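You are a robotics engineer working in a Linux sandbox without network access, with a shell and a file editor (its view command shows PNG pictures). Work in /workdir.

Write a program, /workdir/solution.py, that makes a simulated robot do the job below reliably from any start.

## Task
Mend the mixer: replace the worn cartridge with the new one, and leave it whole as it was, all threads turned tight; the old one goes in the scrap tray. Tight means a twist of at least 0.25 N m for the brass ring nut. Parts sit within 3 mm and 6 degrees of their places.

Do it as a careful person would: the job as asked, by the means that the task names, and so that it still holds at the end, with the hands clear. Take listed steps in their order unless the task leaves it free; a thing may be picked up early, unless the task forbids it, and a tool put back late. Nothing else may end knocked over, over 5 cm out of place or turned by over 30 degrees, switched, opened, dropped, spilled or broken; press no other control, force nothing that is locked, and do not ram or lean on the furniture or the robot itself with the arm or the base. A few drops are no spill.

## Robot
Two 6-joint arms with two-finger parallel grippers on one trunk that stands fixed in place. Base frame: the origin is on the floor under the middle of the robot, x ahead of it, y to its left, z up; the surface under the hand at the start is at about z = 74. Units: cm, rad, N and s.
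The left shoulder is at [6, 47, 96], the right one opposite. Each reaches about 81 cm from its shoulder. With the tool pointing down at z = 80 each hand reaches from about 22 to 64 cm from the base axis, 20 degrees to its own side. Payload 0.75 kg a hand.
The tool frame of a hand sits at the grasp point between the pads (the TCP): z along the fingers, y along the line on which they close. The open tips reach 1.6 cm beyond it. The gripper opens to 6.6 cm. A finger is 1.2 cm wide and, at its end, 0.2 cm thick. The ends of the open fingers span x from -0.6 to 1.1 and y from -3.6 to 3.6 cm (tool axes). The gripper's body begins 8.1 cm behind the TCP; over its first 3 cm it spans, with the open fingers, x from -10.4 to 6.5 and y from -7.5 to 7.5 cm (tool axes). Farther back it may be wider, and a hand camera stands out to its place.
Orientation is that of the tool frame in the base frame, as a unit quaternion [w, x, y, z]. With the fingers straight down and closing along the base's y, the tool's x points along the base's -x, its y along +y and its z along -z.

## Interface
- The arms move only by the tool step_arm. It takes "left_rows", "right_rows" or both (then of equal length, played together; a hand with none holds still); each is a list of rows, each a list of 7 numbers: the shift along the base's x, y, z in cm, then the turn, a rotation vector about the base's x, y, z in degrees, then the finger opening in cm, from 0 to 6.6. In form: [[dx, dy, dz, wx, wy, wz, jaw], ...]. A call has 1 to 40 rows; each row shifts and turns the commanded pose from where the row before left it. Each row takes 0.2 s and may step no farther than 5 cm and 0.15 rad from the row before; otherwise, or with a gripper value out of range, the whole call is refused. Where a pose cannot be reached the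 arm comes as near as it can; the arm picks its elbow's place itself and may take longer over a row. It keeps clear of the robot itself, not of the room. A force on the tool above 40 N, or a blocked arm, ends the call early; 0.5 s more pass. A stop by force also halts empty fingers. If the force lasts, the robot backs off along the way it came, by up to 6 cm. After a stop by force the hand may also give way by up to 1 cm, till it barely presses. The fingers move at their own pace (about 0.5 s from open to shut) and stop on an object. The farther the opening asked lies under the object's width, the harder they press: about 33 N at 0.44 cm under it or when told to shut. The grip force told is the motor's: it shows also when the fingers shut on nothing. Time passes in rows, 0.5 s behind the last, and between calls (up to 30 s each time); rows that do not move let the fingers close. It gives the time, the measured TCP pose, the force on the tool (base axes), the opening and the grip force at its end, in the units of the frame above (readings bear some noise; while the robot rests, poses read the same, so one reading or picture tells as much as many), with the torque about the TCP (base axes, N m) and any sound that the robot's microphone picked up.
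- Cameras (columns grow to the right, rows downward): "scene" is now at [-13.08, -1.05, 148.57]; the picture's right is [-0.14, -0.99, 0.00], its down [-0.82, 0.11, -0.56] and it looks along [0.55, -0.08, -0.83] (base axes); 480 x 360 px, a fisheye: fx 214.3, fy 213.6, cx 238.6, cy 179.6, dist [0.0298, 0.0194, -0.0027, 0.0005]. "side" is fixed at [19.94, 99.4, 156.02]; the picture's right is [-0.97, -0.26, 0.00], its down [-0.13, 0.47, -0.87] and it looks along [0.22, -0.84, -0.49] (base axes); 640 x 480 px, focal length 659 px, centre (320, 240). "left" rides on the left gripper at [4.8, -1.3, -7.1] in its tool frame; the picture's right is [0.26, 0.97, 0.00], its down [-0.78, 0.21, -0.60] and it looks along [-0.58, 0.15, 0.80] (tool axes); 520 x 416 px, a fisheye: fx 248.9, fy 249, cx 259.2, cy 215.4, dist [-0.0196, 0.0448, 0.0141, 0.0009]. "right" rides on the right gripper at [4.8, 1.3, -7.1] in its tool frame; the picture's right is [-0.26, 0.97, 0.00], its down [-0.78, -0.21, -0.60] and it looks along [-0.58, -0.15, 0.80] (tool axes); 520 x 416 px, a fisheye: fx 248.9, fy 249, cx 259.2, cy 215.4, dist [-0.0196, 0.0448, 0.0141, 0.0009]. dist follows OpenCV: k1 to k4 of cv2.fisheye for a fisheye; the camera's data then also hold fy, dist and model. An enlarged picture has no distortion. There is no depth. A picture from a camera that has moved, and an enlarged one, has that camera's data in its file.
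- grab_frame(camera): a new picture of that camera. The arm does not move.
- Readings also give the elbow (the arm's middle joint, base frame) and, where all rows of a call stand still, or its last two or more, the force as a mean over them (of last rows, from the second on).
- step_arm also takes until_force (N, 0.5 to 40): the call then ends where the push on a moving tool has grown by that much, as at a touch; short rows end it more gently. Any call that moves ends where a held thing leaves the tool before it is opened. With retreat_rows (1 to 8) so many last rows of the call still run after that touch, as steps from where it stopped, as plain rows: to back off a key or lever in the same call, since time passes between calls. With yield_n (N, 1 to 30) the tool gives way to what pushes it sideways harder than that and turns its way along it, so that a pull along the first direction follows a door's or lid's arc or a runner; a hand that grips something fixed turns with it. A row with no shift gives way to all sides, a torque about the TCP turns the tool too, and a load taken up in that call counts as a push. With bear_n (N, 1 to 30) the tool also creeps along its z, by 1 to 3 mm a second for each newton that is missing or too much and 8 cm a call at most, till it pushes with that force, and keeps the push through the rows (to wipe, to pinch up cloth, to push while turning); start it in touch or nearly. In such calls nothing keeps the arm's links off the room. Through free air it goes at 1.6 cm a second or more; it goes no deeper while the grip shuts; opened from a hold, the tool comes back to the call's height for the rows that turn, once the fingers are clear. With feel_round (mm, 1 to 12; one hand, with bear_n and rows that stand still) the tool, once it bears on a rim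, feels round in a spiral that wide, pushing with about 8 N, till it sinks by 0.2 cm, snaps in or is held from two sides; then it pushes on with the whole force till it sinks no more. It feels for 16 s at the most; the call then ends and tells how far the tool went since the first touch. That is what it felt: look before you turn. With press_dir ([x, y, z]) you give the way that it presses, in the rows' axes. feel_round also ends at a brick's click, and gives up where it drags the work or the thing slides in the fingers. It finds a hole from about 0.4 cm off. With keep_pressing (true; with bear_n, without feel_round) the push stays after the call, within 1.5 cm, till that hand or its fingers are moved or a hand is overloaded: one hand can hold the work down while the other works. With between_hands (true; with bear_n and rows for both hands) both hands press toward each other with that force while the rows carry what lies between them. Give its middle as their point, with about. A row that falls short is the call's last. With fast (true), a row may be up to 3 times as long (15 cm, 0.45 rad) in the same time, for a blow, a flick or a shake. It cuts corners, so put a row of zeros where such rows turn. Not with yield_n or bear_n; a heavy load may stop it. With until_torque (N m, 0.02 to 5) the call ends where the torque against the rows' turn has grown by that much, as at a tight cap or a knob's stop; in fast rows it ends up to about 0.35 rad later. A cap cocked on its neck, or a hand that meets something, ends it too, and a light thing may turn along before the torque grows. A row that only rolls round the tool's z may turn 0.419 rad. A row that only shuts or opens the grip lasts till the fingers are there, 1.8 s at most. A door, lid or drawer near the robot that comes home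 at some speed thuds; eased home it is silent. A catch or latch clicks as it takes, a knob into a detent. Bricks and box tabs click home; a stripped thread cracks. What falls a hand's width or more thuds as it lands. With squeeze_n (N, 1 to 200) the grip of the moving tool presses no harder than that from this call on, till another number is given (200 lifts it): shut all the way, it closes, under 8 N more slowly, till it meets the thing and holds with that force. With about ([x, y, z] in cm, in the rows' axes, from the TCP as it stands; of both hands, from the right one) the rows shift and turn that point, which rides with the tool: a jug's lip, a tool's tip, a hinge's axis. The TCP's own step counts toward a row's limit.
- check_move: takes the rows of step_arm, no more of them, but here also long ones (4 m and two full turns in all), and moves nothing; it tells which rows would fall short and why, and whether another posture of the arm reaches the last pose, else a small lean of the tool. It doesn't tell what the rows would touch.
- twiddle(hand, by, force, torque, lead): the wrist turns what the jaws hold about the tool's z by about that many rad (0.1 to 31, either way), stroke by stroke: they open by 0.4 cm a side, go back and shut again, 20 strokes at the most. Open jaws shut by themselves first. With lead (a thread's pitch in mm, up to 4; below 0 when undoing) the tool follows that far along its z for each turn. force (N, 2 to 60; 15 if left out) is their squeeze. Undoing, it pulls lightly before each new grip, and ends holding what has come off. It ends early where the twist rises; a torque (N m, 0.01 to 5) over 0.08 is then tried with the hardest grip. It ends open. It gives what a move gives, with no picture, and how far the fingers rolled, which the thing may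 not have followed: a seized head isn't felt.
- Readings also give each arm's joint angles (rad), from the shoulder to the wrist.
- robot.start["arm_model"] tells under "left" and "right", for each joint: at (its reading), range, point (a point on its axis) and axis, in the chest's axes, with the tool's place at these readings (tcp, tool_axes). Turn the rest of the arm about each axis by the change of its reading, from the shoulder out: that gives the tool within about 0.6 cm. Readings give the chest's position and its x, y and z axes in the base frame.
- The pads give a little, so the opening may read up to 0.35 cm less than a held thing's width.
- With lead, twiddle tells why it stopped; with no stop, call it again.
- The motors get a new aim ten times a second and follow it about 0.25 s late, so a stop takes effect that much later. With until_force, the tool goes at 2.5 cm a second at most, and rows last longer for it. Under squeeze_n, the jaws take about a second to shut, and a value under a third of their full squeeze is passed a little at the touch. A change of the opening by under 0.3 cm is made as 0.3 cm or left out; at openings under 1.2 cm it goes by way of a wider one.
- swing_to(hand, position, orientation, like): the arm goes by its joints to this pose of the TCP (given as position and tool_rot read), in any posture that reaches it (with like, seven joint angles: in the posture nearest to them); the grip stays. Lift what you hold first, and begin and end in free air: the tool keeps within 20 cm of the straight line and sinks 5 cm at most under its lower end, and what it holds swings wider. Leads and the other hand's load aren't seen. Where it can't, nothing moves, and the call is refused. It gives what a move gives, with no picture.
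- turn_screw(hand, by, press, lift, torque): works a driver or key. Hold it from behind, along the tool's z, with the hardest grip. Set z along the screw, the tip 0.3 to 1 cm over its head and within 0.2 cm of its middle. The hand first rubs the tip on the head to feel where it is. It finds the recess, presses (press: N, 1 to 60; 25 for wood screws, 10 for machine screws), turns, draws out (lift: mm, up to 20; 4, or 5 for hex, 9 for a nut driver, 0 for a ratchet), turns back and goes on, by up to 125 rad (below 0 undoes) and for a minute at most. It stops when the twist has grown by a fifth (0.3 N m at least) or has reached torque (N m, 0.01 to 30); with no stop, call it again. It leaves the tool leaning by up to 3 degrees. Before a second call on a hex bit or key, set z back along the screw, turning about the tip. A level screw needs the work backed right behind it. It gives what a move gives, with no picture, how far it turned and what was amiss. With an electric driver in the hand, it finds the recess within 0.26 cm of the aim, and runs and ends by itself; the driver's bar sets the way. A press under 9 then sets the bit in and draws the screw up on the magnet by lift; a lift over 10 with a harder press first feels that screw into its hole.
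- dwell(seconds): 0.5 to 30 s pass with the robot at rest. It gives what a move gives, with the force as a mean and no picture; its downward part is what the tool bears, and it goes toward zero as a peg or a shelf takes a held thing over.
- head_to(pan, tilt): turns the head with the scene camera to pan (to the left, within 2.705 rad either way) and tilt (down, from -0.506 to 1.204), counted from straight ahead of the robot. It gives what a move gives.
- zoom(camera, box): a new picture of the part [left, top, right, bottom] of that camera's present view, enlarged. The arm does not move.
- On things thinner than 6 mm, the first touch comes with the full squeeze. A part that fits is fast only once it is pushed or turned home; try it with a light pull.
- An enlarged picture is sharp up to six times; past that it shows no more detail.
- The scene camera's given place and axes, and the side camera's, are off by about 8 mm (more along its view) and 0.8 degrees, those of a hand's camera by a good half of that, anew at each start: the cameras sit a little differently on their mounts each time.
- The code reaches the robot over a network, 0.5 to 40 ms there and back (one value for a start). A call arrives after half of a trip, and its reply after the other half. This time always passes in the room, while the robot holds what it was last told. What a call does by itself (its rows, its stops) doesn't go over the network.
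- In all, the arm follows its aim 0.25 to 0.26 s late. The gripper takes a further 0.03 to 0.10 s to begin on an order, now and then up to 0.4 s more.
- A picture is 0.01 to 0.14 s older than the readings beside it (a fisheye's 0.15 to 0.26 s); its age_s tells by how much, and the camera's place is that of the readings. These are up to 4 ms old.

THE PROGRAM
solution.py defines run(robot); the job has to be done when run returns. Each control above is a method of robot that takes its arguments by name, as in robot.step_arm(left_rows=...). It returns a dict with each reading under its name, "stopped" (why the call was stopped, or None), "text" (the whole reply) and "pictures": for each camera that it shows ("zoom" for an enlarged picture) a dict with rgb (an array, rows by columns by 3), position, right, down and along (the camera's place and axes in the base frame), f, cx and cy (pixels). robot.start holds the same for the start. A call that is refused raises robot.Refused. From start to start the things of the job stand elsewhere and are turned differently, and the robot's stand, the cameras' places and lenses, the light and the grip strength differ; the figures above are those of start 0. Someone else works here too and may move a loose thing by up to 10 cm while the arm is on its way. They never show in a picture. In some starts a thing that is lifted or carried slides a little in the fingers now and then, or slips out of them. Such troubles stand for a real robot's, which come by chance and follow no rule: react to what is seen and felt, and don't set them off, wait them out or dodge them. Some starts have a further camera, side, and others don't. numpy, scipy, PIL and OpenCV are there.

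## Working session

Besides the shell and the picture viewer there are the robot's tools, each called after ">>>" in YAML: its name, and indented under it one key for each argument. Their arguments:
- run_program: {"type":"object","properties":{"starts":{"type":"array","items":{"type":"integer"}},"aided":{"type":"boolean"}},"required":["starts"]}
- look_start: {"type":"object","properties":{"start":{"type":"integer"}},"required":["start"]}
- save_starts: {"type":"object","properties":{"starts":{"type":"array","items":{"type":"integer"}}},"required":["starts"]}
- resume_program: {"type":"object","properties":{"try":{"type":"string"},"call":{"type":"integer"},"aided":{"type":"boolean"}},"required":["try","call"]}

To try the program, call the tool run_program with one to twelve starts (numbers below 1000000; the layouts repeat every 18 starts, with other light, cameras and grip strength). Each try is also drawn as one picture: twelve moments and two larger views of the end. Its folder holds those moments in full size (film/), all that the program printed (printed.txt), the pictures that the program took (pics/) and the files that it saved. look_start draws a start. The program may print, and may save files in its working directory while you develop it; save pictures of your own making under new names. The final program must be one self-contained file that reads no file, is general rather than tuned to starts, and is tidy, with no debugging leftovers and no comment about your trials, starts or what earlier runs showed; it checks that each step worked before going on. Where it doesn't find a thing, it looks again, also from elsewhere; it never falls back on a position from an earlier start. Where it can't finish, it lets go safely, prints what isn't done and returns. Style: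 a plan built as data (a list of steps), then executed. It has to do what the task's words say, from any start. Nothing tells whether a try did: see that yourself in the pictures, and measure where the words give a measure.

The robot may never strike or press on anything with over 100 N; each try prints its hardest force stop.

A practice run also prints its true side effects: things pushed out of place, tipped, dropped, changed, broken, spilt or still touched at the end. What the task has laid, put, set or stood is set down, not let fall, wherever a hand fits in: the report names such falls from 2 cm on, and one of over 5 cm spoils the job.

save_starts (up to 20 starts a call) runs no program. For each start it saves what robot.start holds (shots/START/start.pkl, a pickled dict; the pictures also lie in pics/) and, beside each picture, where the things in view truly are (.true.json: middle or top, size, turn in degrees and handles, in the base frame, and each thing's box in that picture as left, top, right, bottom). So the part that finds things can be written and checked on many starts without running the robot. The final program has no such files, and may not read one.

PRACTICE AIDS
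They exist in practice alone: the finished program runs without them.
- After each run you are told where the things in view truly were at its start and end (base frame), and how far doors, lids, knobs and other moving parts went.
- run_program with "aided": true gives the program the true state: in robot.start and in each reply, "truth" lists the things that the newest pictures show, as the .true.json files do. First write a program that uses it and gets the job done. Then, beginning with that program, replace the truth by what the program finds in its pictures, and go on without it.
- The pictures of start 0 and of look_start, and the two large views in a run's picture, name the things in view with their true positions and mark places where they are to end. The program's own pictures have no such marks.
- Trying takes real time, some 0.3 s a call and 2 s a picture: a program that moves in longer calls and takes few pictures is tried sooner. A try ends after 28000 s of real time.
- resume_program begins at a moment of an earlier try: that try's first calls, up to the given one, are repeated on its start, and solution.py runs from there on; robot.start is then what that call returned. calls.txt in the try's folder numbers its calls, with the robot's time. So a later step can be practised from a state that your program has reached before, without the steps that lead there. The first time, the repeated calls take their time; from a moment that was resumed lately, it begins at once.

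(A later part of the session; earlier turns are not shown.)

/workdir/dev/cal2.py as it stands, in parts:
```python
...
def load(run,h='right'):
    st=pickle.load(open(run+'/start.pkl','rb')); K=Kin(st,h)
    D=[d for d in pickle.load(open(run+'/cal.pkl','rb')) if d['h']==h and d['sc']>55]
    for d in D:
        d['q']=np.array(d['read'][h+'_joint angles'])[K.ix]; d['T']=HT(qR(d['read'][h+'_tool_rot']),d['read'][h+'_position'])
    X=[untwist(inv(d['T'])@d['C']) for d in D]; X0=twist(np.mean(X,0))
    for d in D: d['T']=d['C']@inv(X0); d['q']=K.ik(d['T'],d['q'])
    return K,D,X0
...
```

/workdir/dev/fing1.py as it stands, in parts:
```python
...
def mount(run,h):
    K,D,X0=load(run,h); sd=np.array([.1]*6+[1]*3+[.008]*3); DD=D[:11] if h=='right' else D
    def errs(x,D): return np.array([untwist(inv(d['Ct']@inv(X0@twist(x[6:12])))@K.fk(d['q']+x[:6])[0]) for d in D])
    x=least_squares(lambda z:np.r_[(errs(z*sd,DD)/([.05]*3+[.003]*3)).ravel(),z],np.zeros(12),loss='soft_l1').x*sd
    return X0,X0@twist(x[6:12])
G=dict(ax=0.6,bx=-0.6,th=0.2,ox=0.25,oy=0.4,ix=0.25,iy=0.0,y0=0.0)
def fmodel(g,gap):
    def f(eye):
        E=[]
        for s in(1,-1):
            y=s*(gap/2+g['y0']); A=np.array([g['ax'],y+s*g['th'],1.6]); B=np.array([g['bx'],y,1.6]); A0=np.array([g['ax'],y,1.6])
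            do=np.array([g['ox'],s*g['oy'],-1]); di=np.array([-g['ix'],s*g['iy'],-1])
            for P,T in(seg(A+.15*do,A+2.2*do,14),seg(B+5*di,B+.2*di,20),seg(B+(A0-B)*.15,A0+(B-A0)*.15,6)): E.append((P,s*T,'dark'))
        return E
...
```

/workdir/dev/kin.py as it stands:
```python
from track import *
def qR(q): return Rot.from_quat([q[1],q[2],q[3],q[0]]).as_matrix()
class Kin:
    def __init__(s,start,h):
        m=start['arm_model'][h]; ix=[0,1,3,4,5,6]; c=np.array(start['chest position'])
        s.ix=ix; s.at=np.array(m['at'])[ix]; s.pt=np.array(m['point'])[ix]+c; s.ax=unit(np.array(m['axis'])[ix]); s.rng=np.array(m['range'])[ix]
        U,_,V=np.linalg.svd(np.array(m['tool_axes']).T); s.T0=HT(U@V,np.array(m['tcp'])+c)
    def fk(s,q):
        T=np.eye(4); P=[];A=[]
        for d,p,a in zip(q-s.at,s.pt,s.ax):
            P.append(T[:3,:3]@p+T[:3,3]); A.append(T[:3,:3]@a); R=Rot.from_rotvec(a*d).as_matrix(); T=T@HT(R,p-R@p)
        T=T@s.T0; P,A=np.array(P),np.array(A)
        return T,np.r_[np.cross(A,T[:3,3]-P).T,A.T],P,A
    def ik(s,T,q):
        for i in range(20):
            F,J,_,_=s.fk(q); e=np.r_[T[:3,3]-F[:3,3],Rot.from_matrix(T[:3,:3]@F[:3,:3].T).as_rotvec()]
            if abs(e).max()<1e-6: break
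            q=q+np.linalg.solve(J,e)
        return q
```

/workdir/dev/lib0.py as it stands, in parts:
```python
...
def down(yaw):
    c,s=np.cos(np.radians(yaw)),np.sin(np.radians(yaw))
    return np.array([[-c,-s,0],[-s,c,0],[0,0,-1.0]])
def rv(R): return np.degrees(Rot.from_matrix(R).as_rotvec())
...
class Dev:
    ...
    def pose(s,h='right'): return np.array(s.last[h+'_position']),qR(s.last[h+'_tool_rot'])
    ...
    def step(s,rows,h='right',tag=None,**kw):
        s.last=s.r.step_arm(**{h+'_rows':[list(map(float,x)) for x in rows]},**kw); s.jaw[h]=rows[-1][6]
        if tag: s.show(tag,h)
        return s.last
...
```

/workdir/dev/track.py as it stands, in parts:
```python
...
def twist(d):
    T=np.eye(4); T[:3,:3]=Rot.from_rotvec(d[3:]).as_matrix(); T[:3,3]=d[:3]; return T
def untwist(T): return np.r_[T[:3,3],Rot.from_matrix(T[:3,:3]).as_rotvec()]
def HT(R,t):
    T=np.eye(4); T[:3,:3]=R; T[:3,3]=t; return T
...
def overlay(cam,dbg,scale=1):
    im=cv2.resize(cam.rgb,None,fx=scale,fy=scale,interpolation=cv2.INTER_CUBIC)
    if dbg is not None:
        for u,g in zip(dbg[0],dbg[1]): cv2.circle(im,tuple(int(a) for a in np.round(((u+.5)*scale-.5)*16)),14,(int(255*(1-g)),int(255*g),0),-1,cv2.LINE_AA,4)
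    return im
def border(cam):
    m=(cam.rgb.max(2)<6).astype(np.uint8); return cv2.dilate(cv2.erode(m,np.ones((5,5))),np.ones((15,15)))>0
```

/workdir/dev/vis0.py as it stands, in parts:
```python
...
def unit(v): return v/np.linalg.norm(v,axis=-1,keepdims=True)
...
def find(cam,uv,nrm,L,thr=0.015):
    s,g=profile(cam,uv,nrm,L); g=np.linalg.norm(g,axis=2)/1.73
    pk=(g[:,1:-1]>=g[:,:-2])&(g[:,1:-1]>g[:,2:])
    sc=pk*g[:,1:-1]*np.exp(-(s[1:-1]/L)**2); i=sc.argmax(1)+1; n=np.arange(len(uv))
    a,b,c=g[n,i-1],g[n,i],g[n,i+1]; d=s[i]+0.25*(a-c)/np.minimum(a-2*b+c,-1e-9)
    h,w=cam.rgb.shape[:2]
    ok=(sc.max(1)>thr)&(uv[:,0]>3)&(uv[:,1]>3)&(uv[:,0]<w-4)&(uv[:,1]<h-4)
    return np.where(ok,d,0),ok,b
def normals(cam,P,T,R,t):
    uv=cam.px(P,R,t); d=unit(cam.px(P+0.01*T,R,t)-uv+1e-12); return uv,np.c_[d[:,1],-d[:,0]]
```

```bash
cd /workdir/dev; cat > fing2.py <<'EOF'
from fing1 import *
G.update(ax=0.85,bx=-0.14,th=0.1,ox=0.45,oy=0.45,ix=0.17)
keys=list(G); S=[(s,'right') for s in(9,1,8,3)]+[(s,'left') for s in(9,1,8,3)]; XS=[]; V=[]
for s,h in S:
    X0,X=mount(f'../runs/006_start{s}',h); XS.append((X0,X))
    V.append([(Cam(d['pic']),d['read'][h+'_finger_gap']) for d in [pickle.load(open(f'../runs/006_start{s}/j{"l"*(h=="left")}{j}.pkl','rb')) for j in((6.6,5.2,4.2) if h=='right' else (6.6,))]])
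cov=np.diag(np.square([.6]*3+[.01]*3)); Ts=[]
for (X0,X),v in zip(XS,V):
    cam,gap=v[0]; A=adj(X0); T,H,sc,dbg=fit(cam,inv(X0),A@cov@A.T,fmodel(G,gap),border(cam)); Ts.append(T); print(sc,inv(T)[:3,3],X[:3,3])
nk=len(keys); x=np.r_[[G[k] for k in keys],np.zeros(6*len(S))]
for L in(8,5,3,2,2):
    g=dict(zip(keys,x)); O=[]
    for i,v in enumerate(V):
        T=Ts[i]@twist(x[nk+6*i:][:6])
        for cam,gap in v:
            E=fmodel(g,gap)(0); P=np.vstack([e[0] for e in E]); Tg=np.vstack([e[1] for e in E]); Ti=inv(T)
            uv,nr=normals(cam,P,Tg,Ti[:3,:3],Ti[:3,3]); d,ok,st=find(cam,uv,nr,L,0.08); O.append((i,cam,gap,uv+d[:,None]*nr,nr,ok))
    def res(x,rep=0):
        g=dict(zip(keys,x)); r=[]
        for i,cam,gap,uv,nr,ok in O:
            P=np.vstack([e[0] for e in fmodel(g,gap)(0)]); r.append(((pix(cam,Ts[i]@twist(x[nk+6*i:][:6]),P)-uv)*nr).sum(1)[ok])
        if rep: print([round(float(np.median(abs(a))),2) for a in r])
        for i,(X0,X) in enumerate(XS):
            Xe=inv(Ts[i]@twist(x[nk+6*i:][:6])); r.append(untwist(inv(X0)@Xe)/([.5]*3+[.008]*3))
            if S[i][1]=='right': r.append((Xe-X)[:2,3]/0.03)
            if rep: print(S[i],Xe[:3,3],X[:3,3],np.degrees(untwist(inv(X0)@Xe)[3:]),np.degrees(untwist(inv(X0)@X)[3:]))
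        return np.concatenate(r)
    x=least_squares(res,x,loss='soft_l1',f_scale=.5,max_nfev=12).x; print(L,{k:round(float(a),3) for k,a in zip(keys,x)})
res(x,1); g=dict(zip(keys,x)); ims=[]
for i,cam,gap,uv,nr,ok in O[::3]:
    P=np.vstack([e[0] for e in fmodel(g,gap)(0)]); ims.append(overlay(cam,(pix(cam,Ts[i]@twist(x[nk+6*i:][:6]),P),ok*1.)))
cv2.imwrite('/tmp/m.png',np.vstack([np.hstack(ims[:3]),np.hstack(ims[3:6])])[...,::-1])
EOF
python3 fing2.py
```

```text
8.437630946479088 [ 3.95  1.07 -7.21] [ 5.9   0.86 -7.56]
7.391416358594509 [ 4.46  0.88 -7.58] [ 4.99  1.96 -6.52]
7.876990591485317 [ 5.04  0.41 -6.96] [ 4.1   1.51 -6.56]
6.002358285022654 [ 4.17  0.1  -7.45] [ 5.11  1.12 -6.96]
11.177309162444217 [ 4.76 -1.52 -6.6 ] [ 5.26 -1.65 -6.32]
15.49927771396271 [ 4.98 -1.18 -7.12] [ 5.   -1.24 -7.39]
7.164695029603855 [ 4.28 -1.96 -6.64] [ 4.77 -1.67 -6.97]
13.773328692247384 [ 5.05 -1.39 -6.45] [ 5.16 -1.45 -7.83]
8 {'ax': 1.001, 'bx': 0.038, 'th': 0.129, 'ox': 0.375, 'oy': -0.732, 'ix': 0.204, 'iy': 0.026, 'y0': 0.009}
5 {'ax': 1.073, 'bx': 0.076, 'th': 0.125, 'ox': 0.351, 'oy': -0.594, 'ix': 0.207, 'iy': 0.026, 'y0': -0.012}
3 {'ax': 1.46, 'bx': 0.591, 'th': -0.044, 'ox': 0.358, 'oy': -0.52, 'ix': 0.255, 'iy': 0.04, 'y0': -0.084}
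2 {'ax': 1.711, 'bx': 0.791, 'th': -0.018, 'ox': 0.329, 'oy': -0.533, 'ix': 0.309, 'iy': 0.068, 'y0': -0.162}
2 {'ax': 1.733, 'bx': 0.812, 'th': -0.014, 'ox': 0.288, 'oy': -0.529, 'ix': 0.326, 'iy': 0.077, 'y0': -0.183}
[0.26, 0.49, 0.57, 0.55, 1.22, 0.53, 0.26, 0.28, 1.03, 0.51, 0.45, 0.42, 0.12, 0.19, 0.15, 0.09]
(9, 'right') [ 4.77  0.99 -6.71] [ 5.9   0.86 -7.56] [-0.16  0.61 -0.62] [-0.55 -0.05 -0.04]
(1, 'right') [ 4.99  1.94 -7.12] [ 4.99  1.96 -6.52] [-1.12 -6.22  1.25] [0.19 0.07 0.03]
(8, 'right') [ 4.85  1.51 -7.87] [ 4.1   1.51 -6.56] [ 4.8  -6.81  0.24] [-0.61 -0.28 -0.16]
(3, 'right') [ 5.11  1.11 -6.84] [ 5.11  1.12 -6.96] [-3.67 -5.29  1.12] [-0.47  0.21  0.13]
(9, 'left') [ 5.54 -1.49 -6.6 ] [ 5.26 -1.65 -6.32] [ 0.55 -0.31  0.03] [ 0.36 -0.28 -0.28]
(1, 'left') [ 5.7  -1.25 -6.9 ] [ 5.   -1.24 -7.39] [ 0.13  0.78 -0.45] [0.23 0.11 0.05]
(8, 'left') [ 4.67 -2.06 -7.1 ] [ 4.77 -1.67 -6.97] [-0.01 -0.03  0.01] [-0.2  -0.18 -0.07]
(3, 'left') [ 5.43 -1.34 -6.67] [ 5.16 -1.45 -7.83] [ 0.34 -0.12 -0.25] [0.16 0.27 0.2 ]
```

View /tmp/m.png

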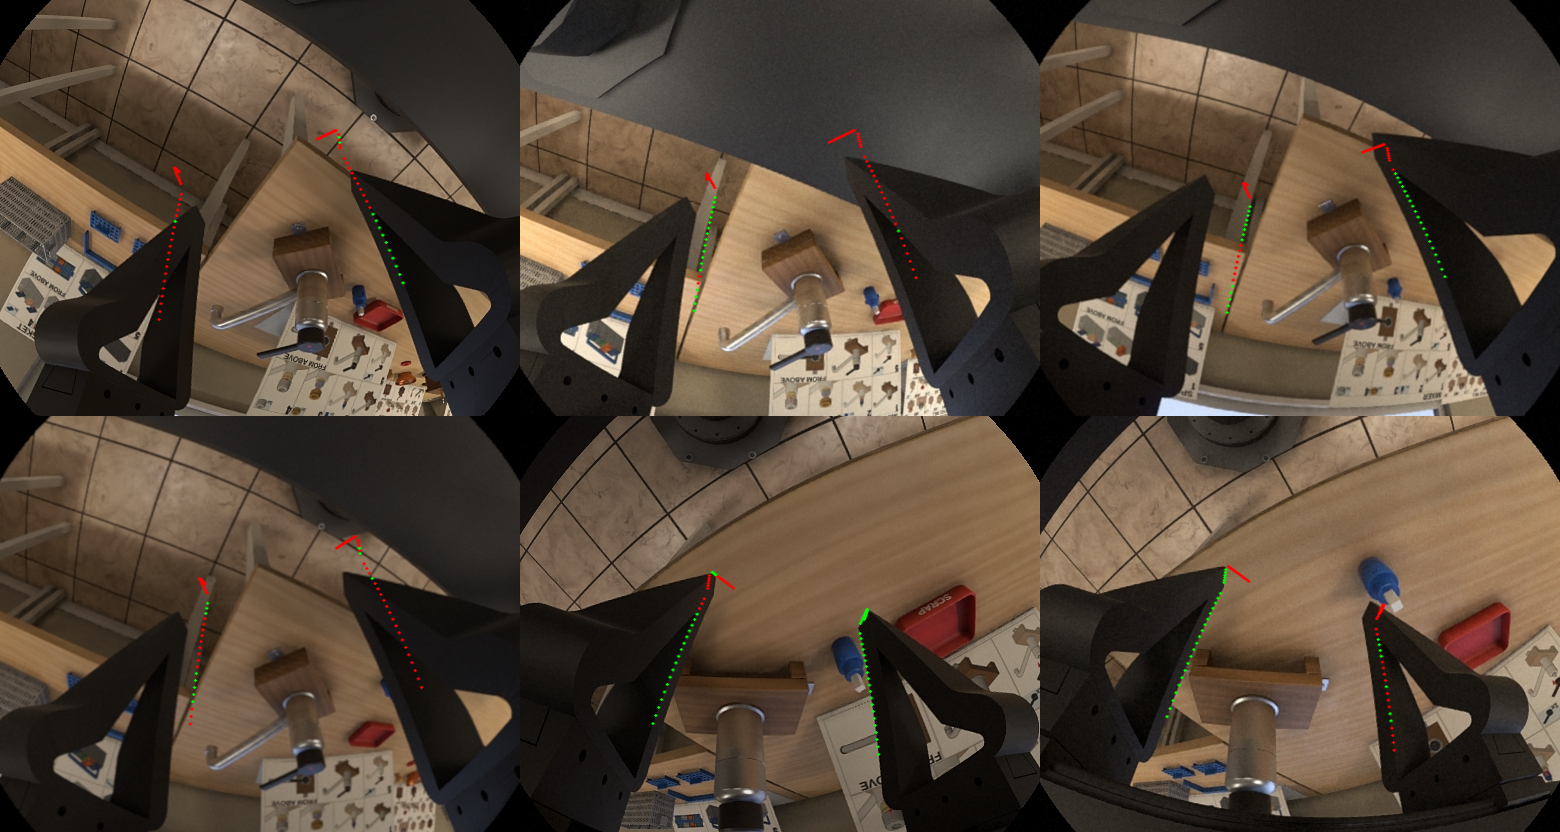

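```bash
cd /workdir/dev; sed -i "s/E.append((P,s\*T,'dark'))/E.append((P,-s*T,'dark'))/" fing1.py; cat > fing3.py <<'EOF'
from fing1 import *
obs={(9,'6.6'):{-1:[(196,206),(204,223.5),(195,330),(120,274)],1:[(351.5,171),(352,191),(405.5,330),(440,196.5)]},
(9,'3'):{-1:[(234,196),(242.5,214),(239,330),(140,272)],1:[(308.5,179),(311,198),(358,330),(440,235)]},
(8,'6.6'):{-1:[(165.5,175),(174,193.5),(154,330),(120,200)],1:[(332.5,133),(335,159),(405,330),(440,142.5)]}}
XS={s:mount(f'../runs/006_start{s}','right') for s in(9,8)}
def res(x,rep=0):
    ax,bx,ox,oy,ix=x[:5]; r=[]
    for (s,j),o in obs.items():
        X=XS[s][1].copy(); X[2,3]=x[5+(s==8)]; cam=Cam(pickle.load(open(f'../runs/006_start{s}/j{j}.pkl','rb'))['pic'])
        for sg,p in o.items():
            y=sg*float(j)/2; A=np.array([ax,y,1.6]); B=np.array([bx,y,1.6]); D=cam.ray(np.array(p))@X[:3,:3].T; c=X[:3,3]
            r+=list(unit(A-c)-D[0])+list(unit(B-c)-D[1])+[unit(np.cross(B-c,[-ix,0,-1]))@D[2],unit(np.cross(A-c,[ox,sg*oy,-1]))@D[3]]
    return np.array(r)*250
x=least_squares(res,[.85,-.14,.3,.5,.17,-6.9,-6.5]); print(x.x,x.fun.round(1))
EOF
python3 fing3.py
```

```text
[ 0.82 -0.15  0.21  0.48  0.19 -6.92 -6.86] [  0.5  -0.4   0.1   0.5   0.1   0.4  -1.3  -7.7  -0.3  -0.9   0.1  -0.4  -0.2  -0.2  -3.   -1.4  -0.6   1.   -0.1  -0.4  -0.5  -0.4   4.4   3.4  -0.9  -1.2  -0.4  -1.7
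  -0.4  -1.1 -15.8   0.5   0.7  -0.3   0.1  -0.8   0.6  -0.   -8.   -0.1   0.4  -1.2   0.4   2.2  -0.1   1.1  -5.1  -2. ]
```

```bash
cd /workdir/dev; python3 - <<'EOF'
from fing1 import *
# trace the dark silhouettes and express them on the finger's inner plane
for s in (9,8,1,3):
  X=mount(f'../runs/006_start{s}','right')[1]; X[2,3]={9:-6.92,8:-6.86,1:-6.8,3:-6.9}[s]
  for j in ('6.6','4.2'):
    cam=Cam(pickle.load(open(f'../runs/006_start{s}/j{j}.pkl','rb'))['pic']); g=cv2.GaussianBlur(cam.rgb[...,0].astype(float),(0,0),1)
    for sg in(-1,1):
        out=[]
        for v in range(220,400,30):
            u=int(pix(cam,inv(X),np.array([[0,0,1.6]]))[0,0]); row=g[v]
            d=np.diff(row); k=np.arange(len(d)); e=np.array([pix(cam,inv(X),np.array([[-.15-.19*t,sg*float(j)/2,1.6-t]]))[0] for t in np.linspace(0,8,30)])
            u0=np.interp(v,e[:,1],e[:,0]); u=np.argmax(-sg*d*(abs(k-u0)<14))+.5
            D=X[:3,:3]@cam.ray((u,v)); p=X[:3,3]+D*(sg*float(j)/2-X[1,3])/D[1]; out.append(f'({p[0]:.2f},{p[2]:.2f}|{u-u0:.1f})')
        print(s,j,sg,' '.join(out))
EOF
```

```text
9 6.6 -1 (-0.06,1.69|-0.5) (-1.40,1.09|11.8) (-0.75,-1.17|0.9) (-0.95,-2.41|0.4) (-1.16,-3.52|0.5) (-1.33,-4.56|0.2)
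9 6.6 1 (-0.41,-0.03|0.5) (-0.46,-1.58|2.8) (-0.58,-2.78|4.2) (-0.61,-3.87|6.5) (-0.72,-4.77|7.5) (-0.71,-5.63|10.2)
9 4.2 -1 (-0.78,2.19|5.7) (-0.45,-0.10|-0.2) (-0.61,-1.47|-1.3) (-0.71,-2.67|-2.7) (-0.86,-3.71|-3.4) (-0.98,-4.67|-4.4)
9 4.2 1 (-0.16,0.06|1.3) (0.05,-1.70|4.3) (0.05,-2.89|6.1) (0.13,-3.94|8.6) (0.37,-4.90|12.7) (0.34,-5.61|14.3)
8 6.6 -1 (-0.45,0.22|0.7) (-0.77,-1.09|1.9) (-1.00,-2.26|2.2) (-1.26,-3.26|3.7) (-1.46,-4.19|4.5) (-1.67,-5.06|5.7)
8 6.6 1 (-0.50,-1.83|3.3) (-0.60,-2.91|4.9) (-0.68,-3.80|6.6) (-0.69,-4.60|9.1) (-0.77,-5.28|10.5) (-0.71,-5.92|14.4)
8 4.2 -1 (-0.49,-0.12|0.1) (-0.71,-1.40|-0.2) (-0.92,-2.47|-0.1) (-1.07,-3.43|-0.6) (-1.28,-4.27|0.3) (-1.41,-5.09|-0.3)
8 4.2 1 (0.39,-2.53|5.9) (0.57,-3.66|9.2) (0.57,-4.39|11.0) (-1.32,-3.92|-0.5) (-2.76,-4.12|-5.5) (-4.62,-4.50|-10.0)
1 6.6 -1 (-0.31,1.60|2.2) (-0.65,0.03|3.0) (-0.94,-1.30|4.0) (-1.22,-2.47|5.1) (-1.49,-3.54|6.6) (-1.71,-4.55|7.4)
1 6.6 1 (0.33,-1.41|7.4) (0.27,-2.58|9.6) (0.29,-3.58|12.6) (0.22,-4.36|14.3) (-3.00,-3.65|-11.3) (-0.25,-5.55|12.6)
1 4.2 -1 (-0.95,2.01|9.9) (-0.74,-0.14|3.4) (-0.96,-1.45|3.3) (-1.18,-2.58|3.6) (-1.34,-3.62|3.3) (-1.53,-4.56|3.6)
1 4.2 1 (3.18,-4.57|8.1) (3.42,-5.30|11.6) (3.46,-5.66|13.6) (3.08,-5.71|11.0) (-1.48,-4.03|-0.2) (-9.04,-2.65|-3.0)
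3 6.6 -1 (-0.11,0.92|-2.2) (-0.40,-0.55|-2.3) (-0.60,-1.82|-3.0) (-0.86,-2.90|-2.4) (-1.05,-3.90|-2.5) (-1.26,-4.82|-2.0)
3 6.6 1 (-0.41,-0.88|2.1) (-0.55,-2.15|3.3) (-0.66,-3.22|4.6) (-0.70,-4.18|6.8) (-0.74,-5.02|8.8) (-0.81,-5.76|10.4)
3 4.2 -1 (-0.91,1.51|7.2) (-0.34,-0.87|-3.4) (-0.51,-2.07|-4.4) (-0.64,-3.13|-5.8) (-0.84,-4.03|-5.7) (-0.95,-4.90|-6.9)
3 4.2 1 (-0.06,-0.90|2.6) (0.02,-2.33|4.9) (0.18,-3.49|7.9) (0.05,-4.26|8.5) (0.40,-5.16|13.8) (0.30,-5.75|14.5)
```

```bash
cd /workdir/dev; sed -i "s/G.update(ax=0.85,bx=-0.14,th=0.1,ox=0.45,oy=0.45,ix=0.17)/G.update(ax=0.82,bx=-0.15,th=0.05,ox=0.21,oy=0.48,ix=0.22,iy=0.04)/" fing2.py; python3 fing2.py
```

```text
61.531367919657676 [ 5.94  0.75 -7.11] [ 5.9   0.86 -7.56]
52.56748790473295 [ 5.02  1.64 -7.09] [ 4.99  1.96 -6.52]
55.55478629397361 [ 4.14  1.37 -7.07] [ 4.1   1.51 -6.56]
55.96131836998734 [ 5.04  1.05 -6.79] [ 5.11  1.12 -6.96]
48.91165253846476 [ 5.22 -1.77 -7.38] [ 5.26 -1.65 -6.32]
64.10660557361108 [ 5.17 -1.06 -7.54] [ 5.   -1.24 -7.39]
58.08490184835216 [ 4.37 -1.48 -6.71] [ 4.77 -1.67 -6.97]
65.64842865956521 [ 5.4  -1.09 -8.16] [ 5.16 -1.45 -7.83]
8 {'ax': 0.861, 'bx': -0.087, 'th': 0.278, 'ox': 0.217, 'oy': 0.39, 'ix': 0.342, 'iy': 0.092, 'y0': -0.008}
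5 {'ax': 0.862, 'bx': -0.101, 'th': 0.235, 'ox': 0.209, 'oy': 0.412, 'ix': 0.354, 'iy': 0.098, 'y0': -0.003}
3 {'ax': 0.863, 'bx': -0.099, 'th': 0.234, 'ox': 0.208, 'oy': 0.414, 'ix': 0.356, 'iy': 0.098, 'y0': -0.003}
2 {'ax': 0.861, 'bx': -0.101, 'th': 0.232, 'ox': 0.208, 'oy': 0.413, 'ix': 0.356, 'iy': 0.098, 'y0': -0.002}
2 {'ax': 0.861, 'bx': -0.101, 'th': 0.234, 'ox': 0.208, 'oy': 0.413, 'ix': 0.356, 'iy': 0.098, 'y0': -0.002}
[0.09, 0.09, 0.07, 0.05, 0.08, 0.1, 0.09, 0.1, 0.09, 0.08, 0.17, 0.15, 0.06, 0.08, 0.06, 0.05]
(9, 'right') [ 5.94  0.87 -7.06] [ 5.9   0.86 -7.56] [-0.11 -0.17  0.07] [-0.55 -0.05 -0.04]
(1, 'right') [ 4.96  1.86 -6.92] [ 4.99  1.96 -6.52] [ 0.37 -0.17  0.1 ] [0.19 0.07 0.03]
(8, 'right') [ 4.12  1.51 -6.88] [ 4.1   1.51 -6.56] [-0.28 -0.25 -0.46] [-0.61 -0.28 -0.16]
(3, 'right') [ 5.01  1.15 -6.64] [ 5.11  1.12 -6.96] [0.07 0.2  0.05] [-0.47  0.21  0.13]
(9, 'left') [ 5.22 -1.91 -7.33] [ 5.26 -1.65 -6.32] [-0.13  0.16  0.23] [ 0.36 -0.28 -0.28]
(1, 'left') [ 5.12 -1.2  -7.45] [ 5.   -1.24 -7.39] [ 0.08  0.09 -0.08] [0.23 0.11 0.05]
(8, 'left') [ 4.42 -1.57 -6.67] [ 4.77 -1.67 -6.97] [-0.11  0.19 -0.03] [-0.2  -0.18 -0.07]
(3, 'left') [ 5.35 -1.28 -8.08] [ 5.16 -1.45 -7.83] [0.01 0.08 0.04] [0.16 0.27 0.2 ]
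```

View /tmp/m.png

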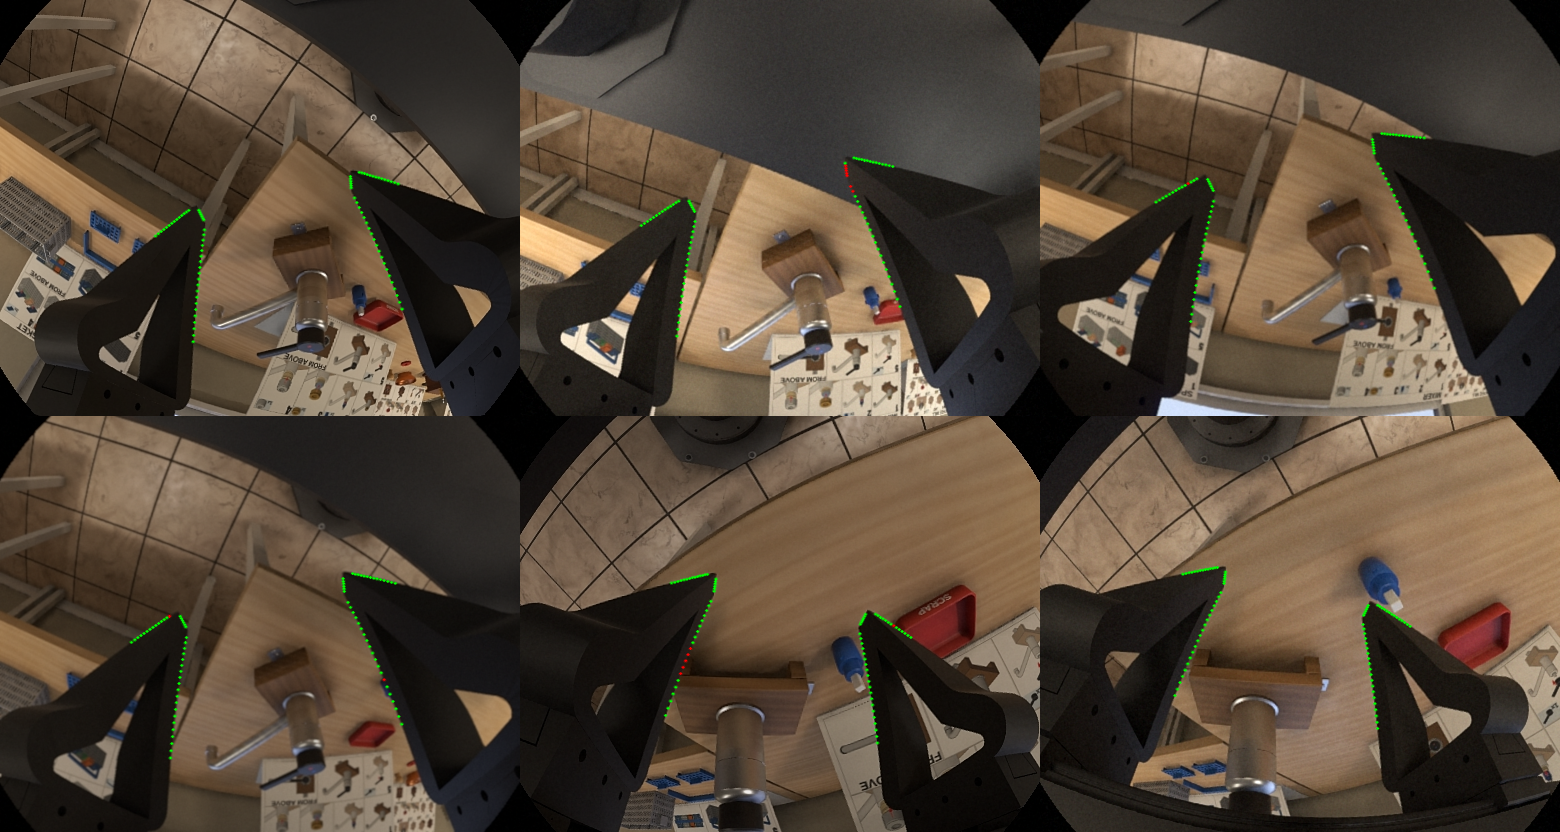

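```bash
cd /workdir
cat > dev/e3.py <<'EOF'
def run(robot):
    D=Dev(robot); rng=np.random.default_rng(1); st=robot.start
    K=Kin(st,'right'); m=np.array(D.truth['dome cover']['centre']); log=[]
    p0,R0=D.pose(); cmd=HT(R0,p0)
    def to(T,n=1,still=0):
        nonlocal cmd
        d=T[:3,3]-cmd[:3,3]; w=rv(T[:3,:3]@cmd[:3,:3].T); cmd=T
        n=max(n,int(np.ceil(max(np.linalg.norm(d)/2,np.linalg.norm(w)/8))))
        r=D.step([[*(d/n),*(w/n),6.6]]*n+[[0]*6+[6.6]]*still)
        log.append((cmd.copy(),{k:v for k,v in r.items() if k not in('pictures','truth')}))
    for P in([m[0],m[1],98],[m[0]-14,m[1]+2,90]):
        to(HT(down(10),[P[0],P[1],100])); to(HT(down(10),P),still=3)
        q0=K.ik(cmd,np.array(D.last['right_joint angles'])[K.ix]); dq=np.zeros(6)
        for i in range(45):
            dq=0.8*dq+rng.normal(size=6)*np.radians([.25,.5,.5,.6,.6,.6])
            to(K.fk(q0+dq)[0],still=2)
    for i in range(3):
        r=robot.dwell(seconds=3); log.append((cmd.copy(),{k:v for k,v in r.items() if k not in('pictures','truth')}))
    pickle.dump(({k:v for k,v in st.items() if k!='pictures'},log),open('log.pkl','wb'))
EOF
(cat dev/lib0.py dev/vis0.py; sed 1d dev/track.py; sed 1d dev/kin.py; cat dev/e3.py) > solution.py
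```

```text
(no output)
```

>>> run_program:
  starts: [9,2]
  aided: true

```text
start 9: the program ran to its end; ended at 119 s after 97 calls; force stops 0; side effects: none; picture: runs/007_start9/film.png
truly, at the start (base frame, cm): new cartridge middle [47.6, -2.9, 77.4], turned 107.0 degrees; dome cover middle [47.0, -17.0, 87.2], turned -125.0 degrees; mixer lever middle [49.6, -18.8, 91.4], turned -125.0 degrees; scrap tray top [51.5, 9.3, 74.4], turned -88.0 degrees; scrap tray middle [51.5, 9.3, 75.2], turned -88.0 degrees
truly, at the end (base frame, cm): new cartridge middle [47.6, -2.9, 77.4], turned 107.0 degrees; dome cover middle [47.0, -17.0, 87.2], turned -125.0 degrees; mixer lever middle [49.6, -18.8, 91.4], turned -125.0 degrees; scrap tray top [51.5, 9.3, 74.4], turned -88.0 degrees; scrap tray middle [51.5, 9.3, 75.2], turned -88.0 degrees; tap leaflet middle [69.3, 9.6, 87.3], turned -91.0 degrees

start 2: the program ran to its end; ended at 120 s after 97 calls; force stops 0; side effects: none; picture: runs/007_start2/film.png
truly, at the start (base frame, cm): new cartridge middle [37.5, 15.6, 77.4], turned 39.0 degrees; dome cover middle [42.0, -7.0, 87.2], turned -125.0 degrees; mixer lever middle [44.6, -8.8, 91.4], turned -125.0 degrees; scrap tray top [51.9, 14.5, 74.4], turned 75.0 degrees; scrap tray middle [51.9, 14.5, 75.2], turned 75.0 degrees
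truly, at the end (base frame, cm): new cartridge middle [37.5, 15.6, 77.4], turned 39.0 degrees; dome cover middle [42.0, -7.0, 87.2], turned -125.0 degrees; mixer lever middle [44.6, -8.8, 91.4], turned -125.0 degrees; scrap tray top [51.9, 14.5, 74.4], turned 75.0 degrees; scrap tray middle [51.9, 14.5, 75.2], turned 75.0 degrees
```

```bash
cd /workdir/dev; cat > plot.py <<'EOF'
import numpy as np,cv2
def panel(series,title,w=320,h=240,line=False):
    im=np.full((h,w,3),255,np.uint8); X=np.concatenate([s[0] for s in series]); Y=np.concatenate([s[1] for s in series])
    x0,x1,y0,y1=X.min(),X.max()+1e-9,Y.min(),Y.max()+1e-9
    f=lambda x,y:(int(10+(x-x0)/(x1-x0)*(w-20)),int(h-20-(y-y0)/(y1-y0)*(h-40)))
    if y0<0<y1: cv2.line(im,f(x0,0),f(x1,0),(200,200,200))
    if x0<0<x1: cv2.line(im,f(0,y0),f(0,y1),(200,200,200))
    for (xs,ys),c in zip(series,[(0,0,220),(220,0,0),(0,160,0),(0,140,220),(160,0,160),(0,0,0)]*3):
        p=[f(x,y) for x,y in zip(xs,ys)]
        for a in p: cv2.circle(im,a,2,c,-1)
        if line:
            for a,b in zip(p,p[1:]): cv2.line(im,a,b,c)
    cv2.putText(im,f'{title} y[{y0:.2f},{y1:.2f}]',(3,13),0,.42,(0,0,0)); cv2.putText(im,f'x[{x0:.2f},{x1:.2f}]',(3,h-4),0,.42,(0,0,0)); cv2.rectangle(im,(0,0),(w-1,h-1),(0,0,0))
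    return im
def grid(ps,cols,out='/tmp/m.png'):
    ps=list(ps)+[np.zeros_like(ps[0])]*(-len(ps)%cols); cv2.imwrite(out,np.vstack([np.hstack(ps[i:i+cols]) for i in range(0,len(ps),cols)]))
EOF
cat > fr1.py <<'EOF'
from kin import *; import pickle; from plot import *
np.set_printoptions(precision=2,suppress=True,linewidth=170)
ps=[]
for s in(9,2):
    st,log=pickle.load(open(f'../runs/007_start{s}/log.pkl','rb')); K=Kin(st,'right'); E=[];TAU=[];DQ=[];Q=[]
    for cmd,r in log:
        q=np.array(r['right_joint angles'])[K.ix]; qc=K.ik(cmd,q); J=K.fk(q)[1]
        E.append(np.degrees(qc-q)); Q.append(np.degrees(q)); TAU.append(J.T@np.r_[np.array(r['right_ft_force'])/100,r['right_wrist_torque']])
    E,TAU,Q=np.array(E),np.array(TAU),np.array(Q); DQ=np.diff(Q,axis=0,prepend=Q[:1])
    a,b=slice(2,47),slice(49,94)
    ps+=[panel([(E[a,j],TAU[a,j]),(E[b,j],TAU[b,j])],f'q{j+1} tau vs lag') for j in range(6)]
    ps+=[panel([(E[a,j],DQ[a,j]),(E[b,j],DQ[b,j])],f'q{j+1} moved vs lag') for j in range(6)]
    print(E[-4:],TAU[-4:])
grid(ps,6)
EOF
python3 fr1.py
```

```text
[[ 0.11 -0.75 -0.69 -0.07  0.19  0.36]
 [ 0.11 -0.63 -0.57 -0.07  0.19  0.36]
 [ 0.11 -0.52 -0.46 -0.07  0.13  0.36]
 [ 0.11 -0.52 -0.46 -0.18  0.13  0.36]] [[-0.27  2.61  1.   -0.26 -0.79 -0.02]
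 [-0.07  2.44  0.79 -0.21 -0.81 -0.06]
 [ 0.29  1.44  0.14 -0.01 -0.75 -0.05]
 [ 0.21  1.54 -0.16 -0.01 -0.95 -0.04]]
[[ 0.19 -0.75 -1.2   0.22  0.49  0.12]
 [ 0.08 -0.52 -1.14  0.22  0.49  0.01]
 [ 0.08 -0.41 -1.03  0.22  0.49  0.01]
 [ 0.08 -0.41 -1.03  0.22  0.49  0.01]] [[-0.16  3.02  1.05 -0.25 -0.76 -0.1 ]
 [-0.61  1.85 -0.56 -0.36 -1.3  -0.04]
 [-0.06  1.54 -0.61 -0.11 -1.22 -0.04]
 [ 0.08  1.63 -0.48 -0.06 -1.11 -0.05]]
```

View /tmp/m.png

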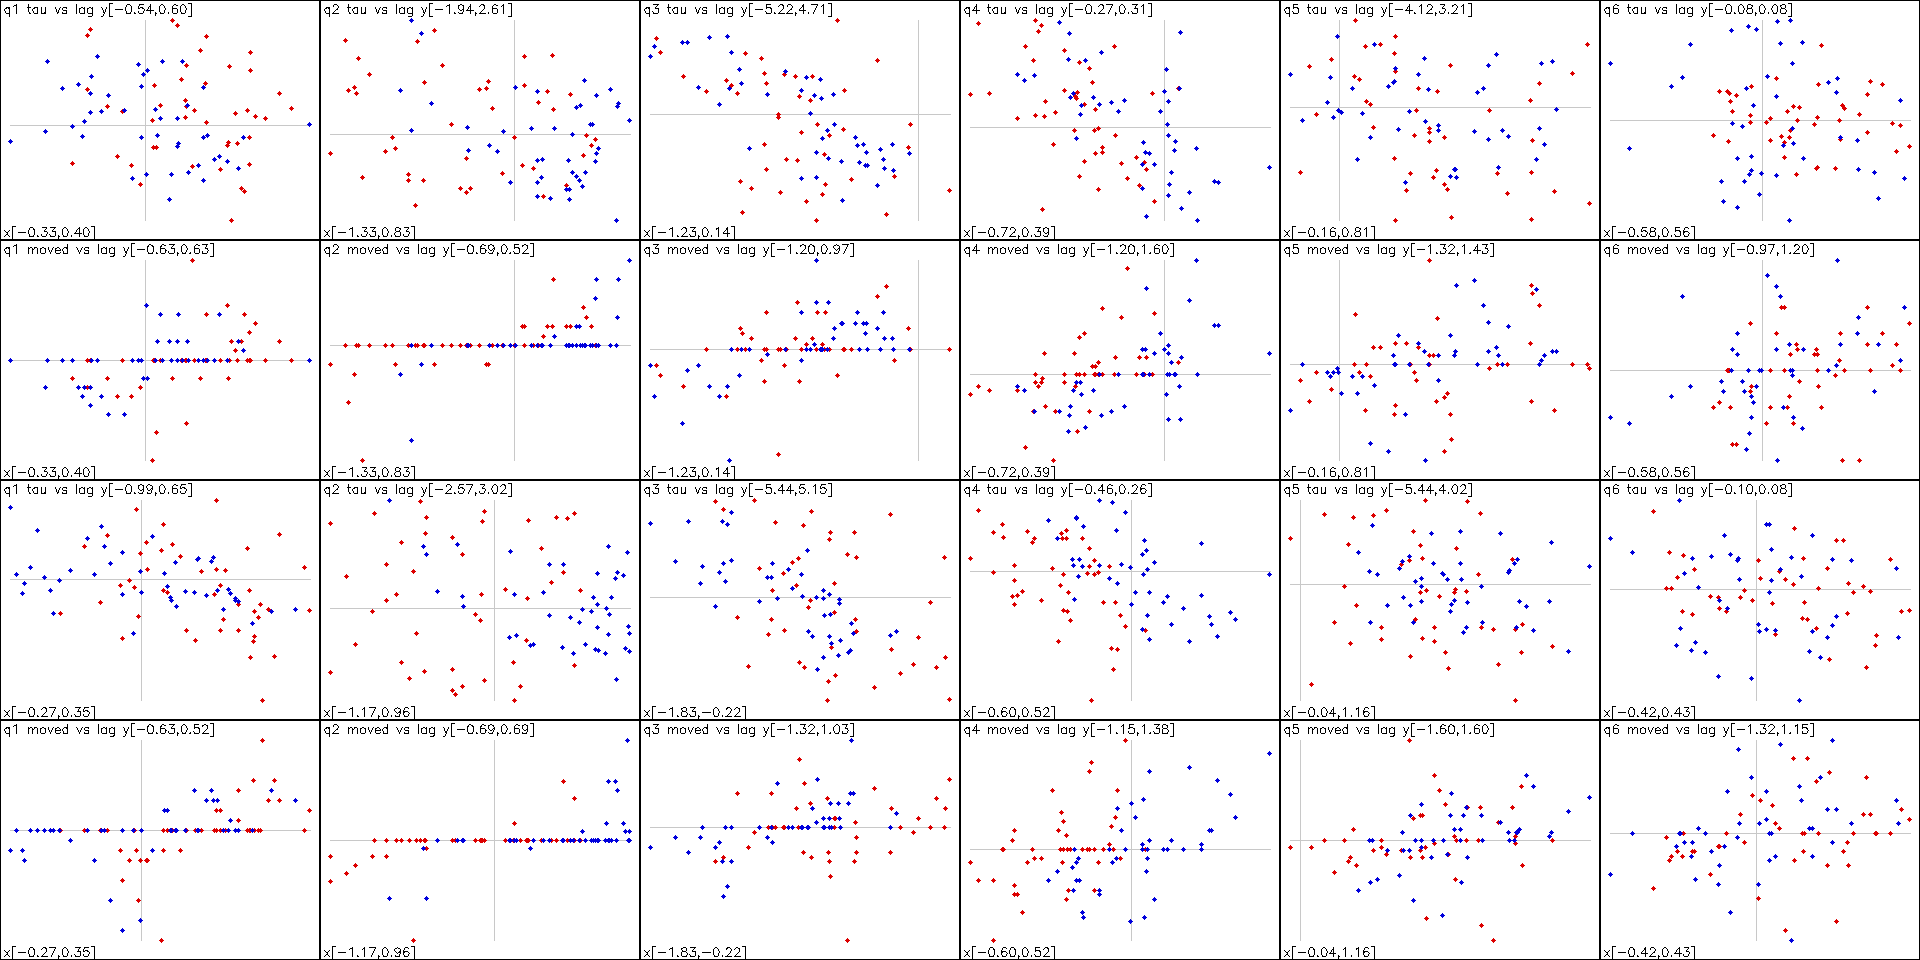

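```bash
cd /workdir/dev; cat > fr2.py <<'EOF'
from kin import *; import pickle; from plot import *
np.set_printoptions(precision=2,suppress=True,linewidth=170)
ps=[]
st,log=pickle.load(open(f'../runs/007_start9/log.pkl','rb')); K=Kin(st,'right'); C=[];Q=[];Q2=[];TAU=[]
for cmd,r in log:
    q=np.array(r['right_joint angles'])[K.ix]; C.append(K.ik(cmd,q)); Q.append(q); Q2.append(K.ik(HT(qR(r['right_tool_rot']),r['right_position']),q))
    TAU.append(K.fk(q)[1].T@np.r_[np.array(r['right_ft_force'])/100,r['right_wrist_torque']])
C,Q,Q2=[np.degrees(a) for a in(C,Q,Q2)]; TAU=np.array(TAU)
for j in range(6):
  for a in(slice(1,47),slice(48,97)):
    t=np.arange(len(C))[a]; m=C[a,j].mean()
    ps.append(panel([(t,C[a,j]-m),(t,Q2[a,j]-m),(t,Q[a,j]-m)],f'q{j+1} red cmd, blue pose-ik, green joint',w=900,h=220,line=True))
grid(ps,2)
EOF
python3 fr2.py
```

```text
(no output)
```

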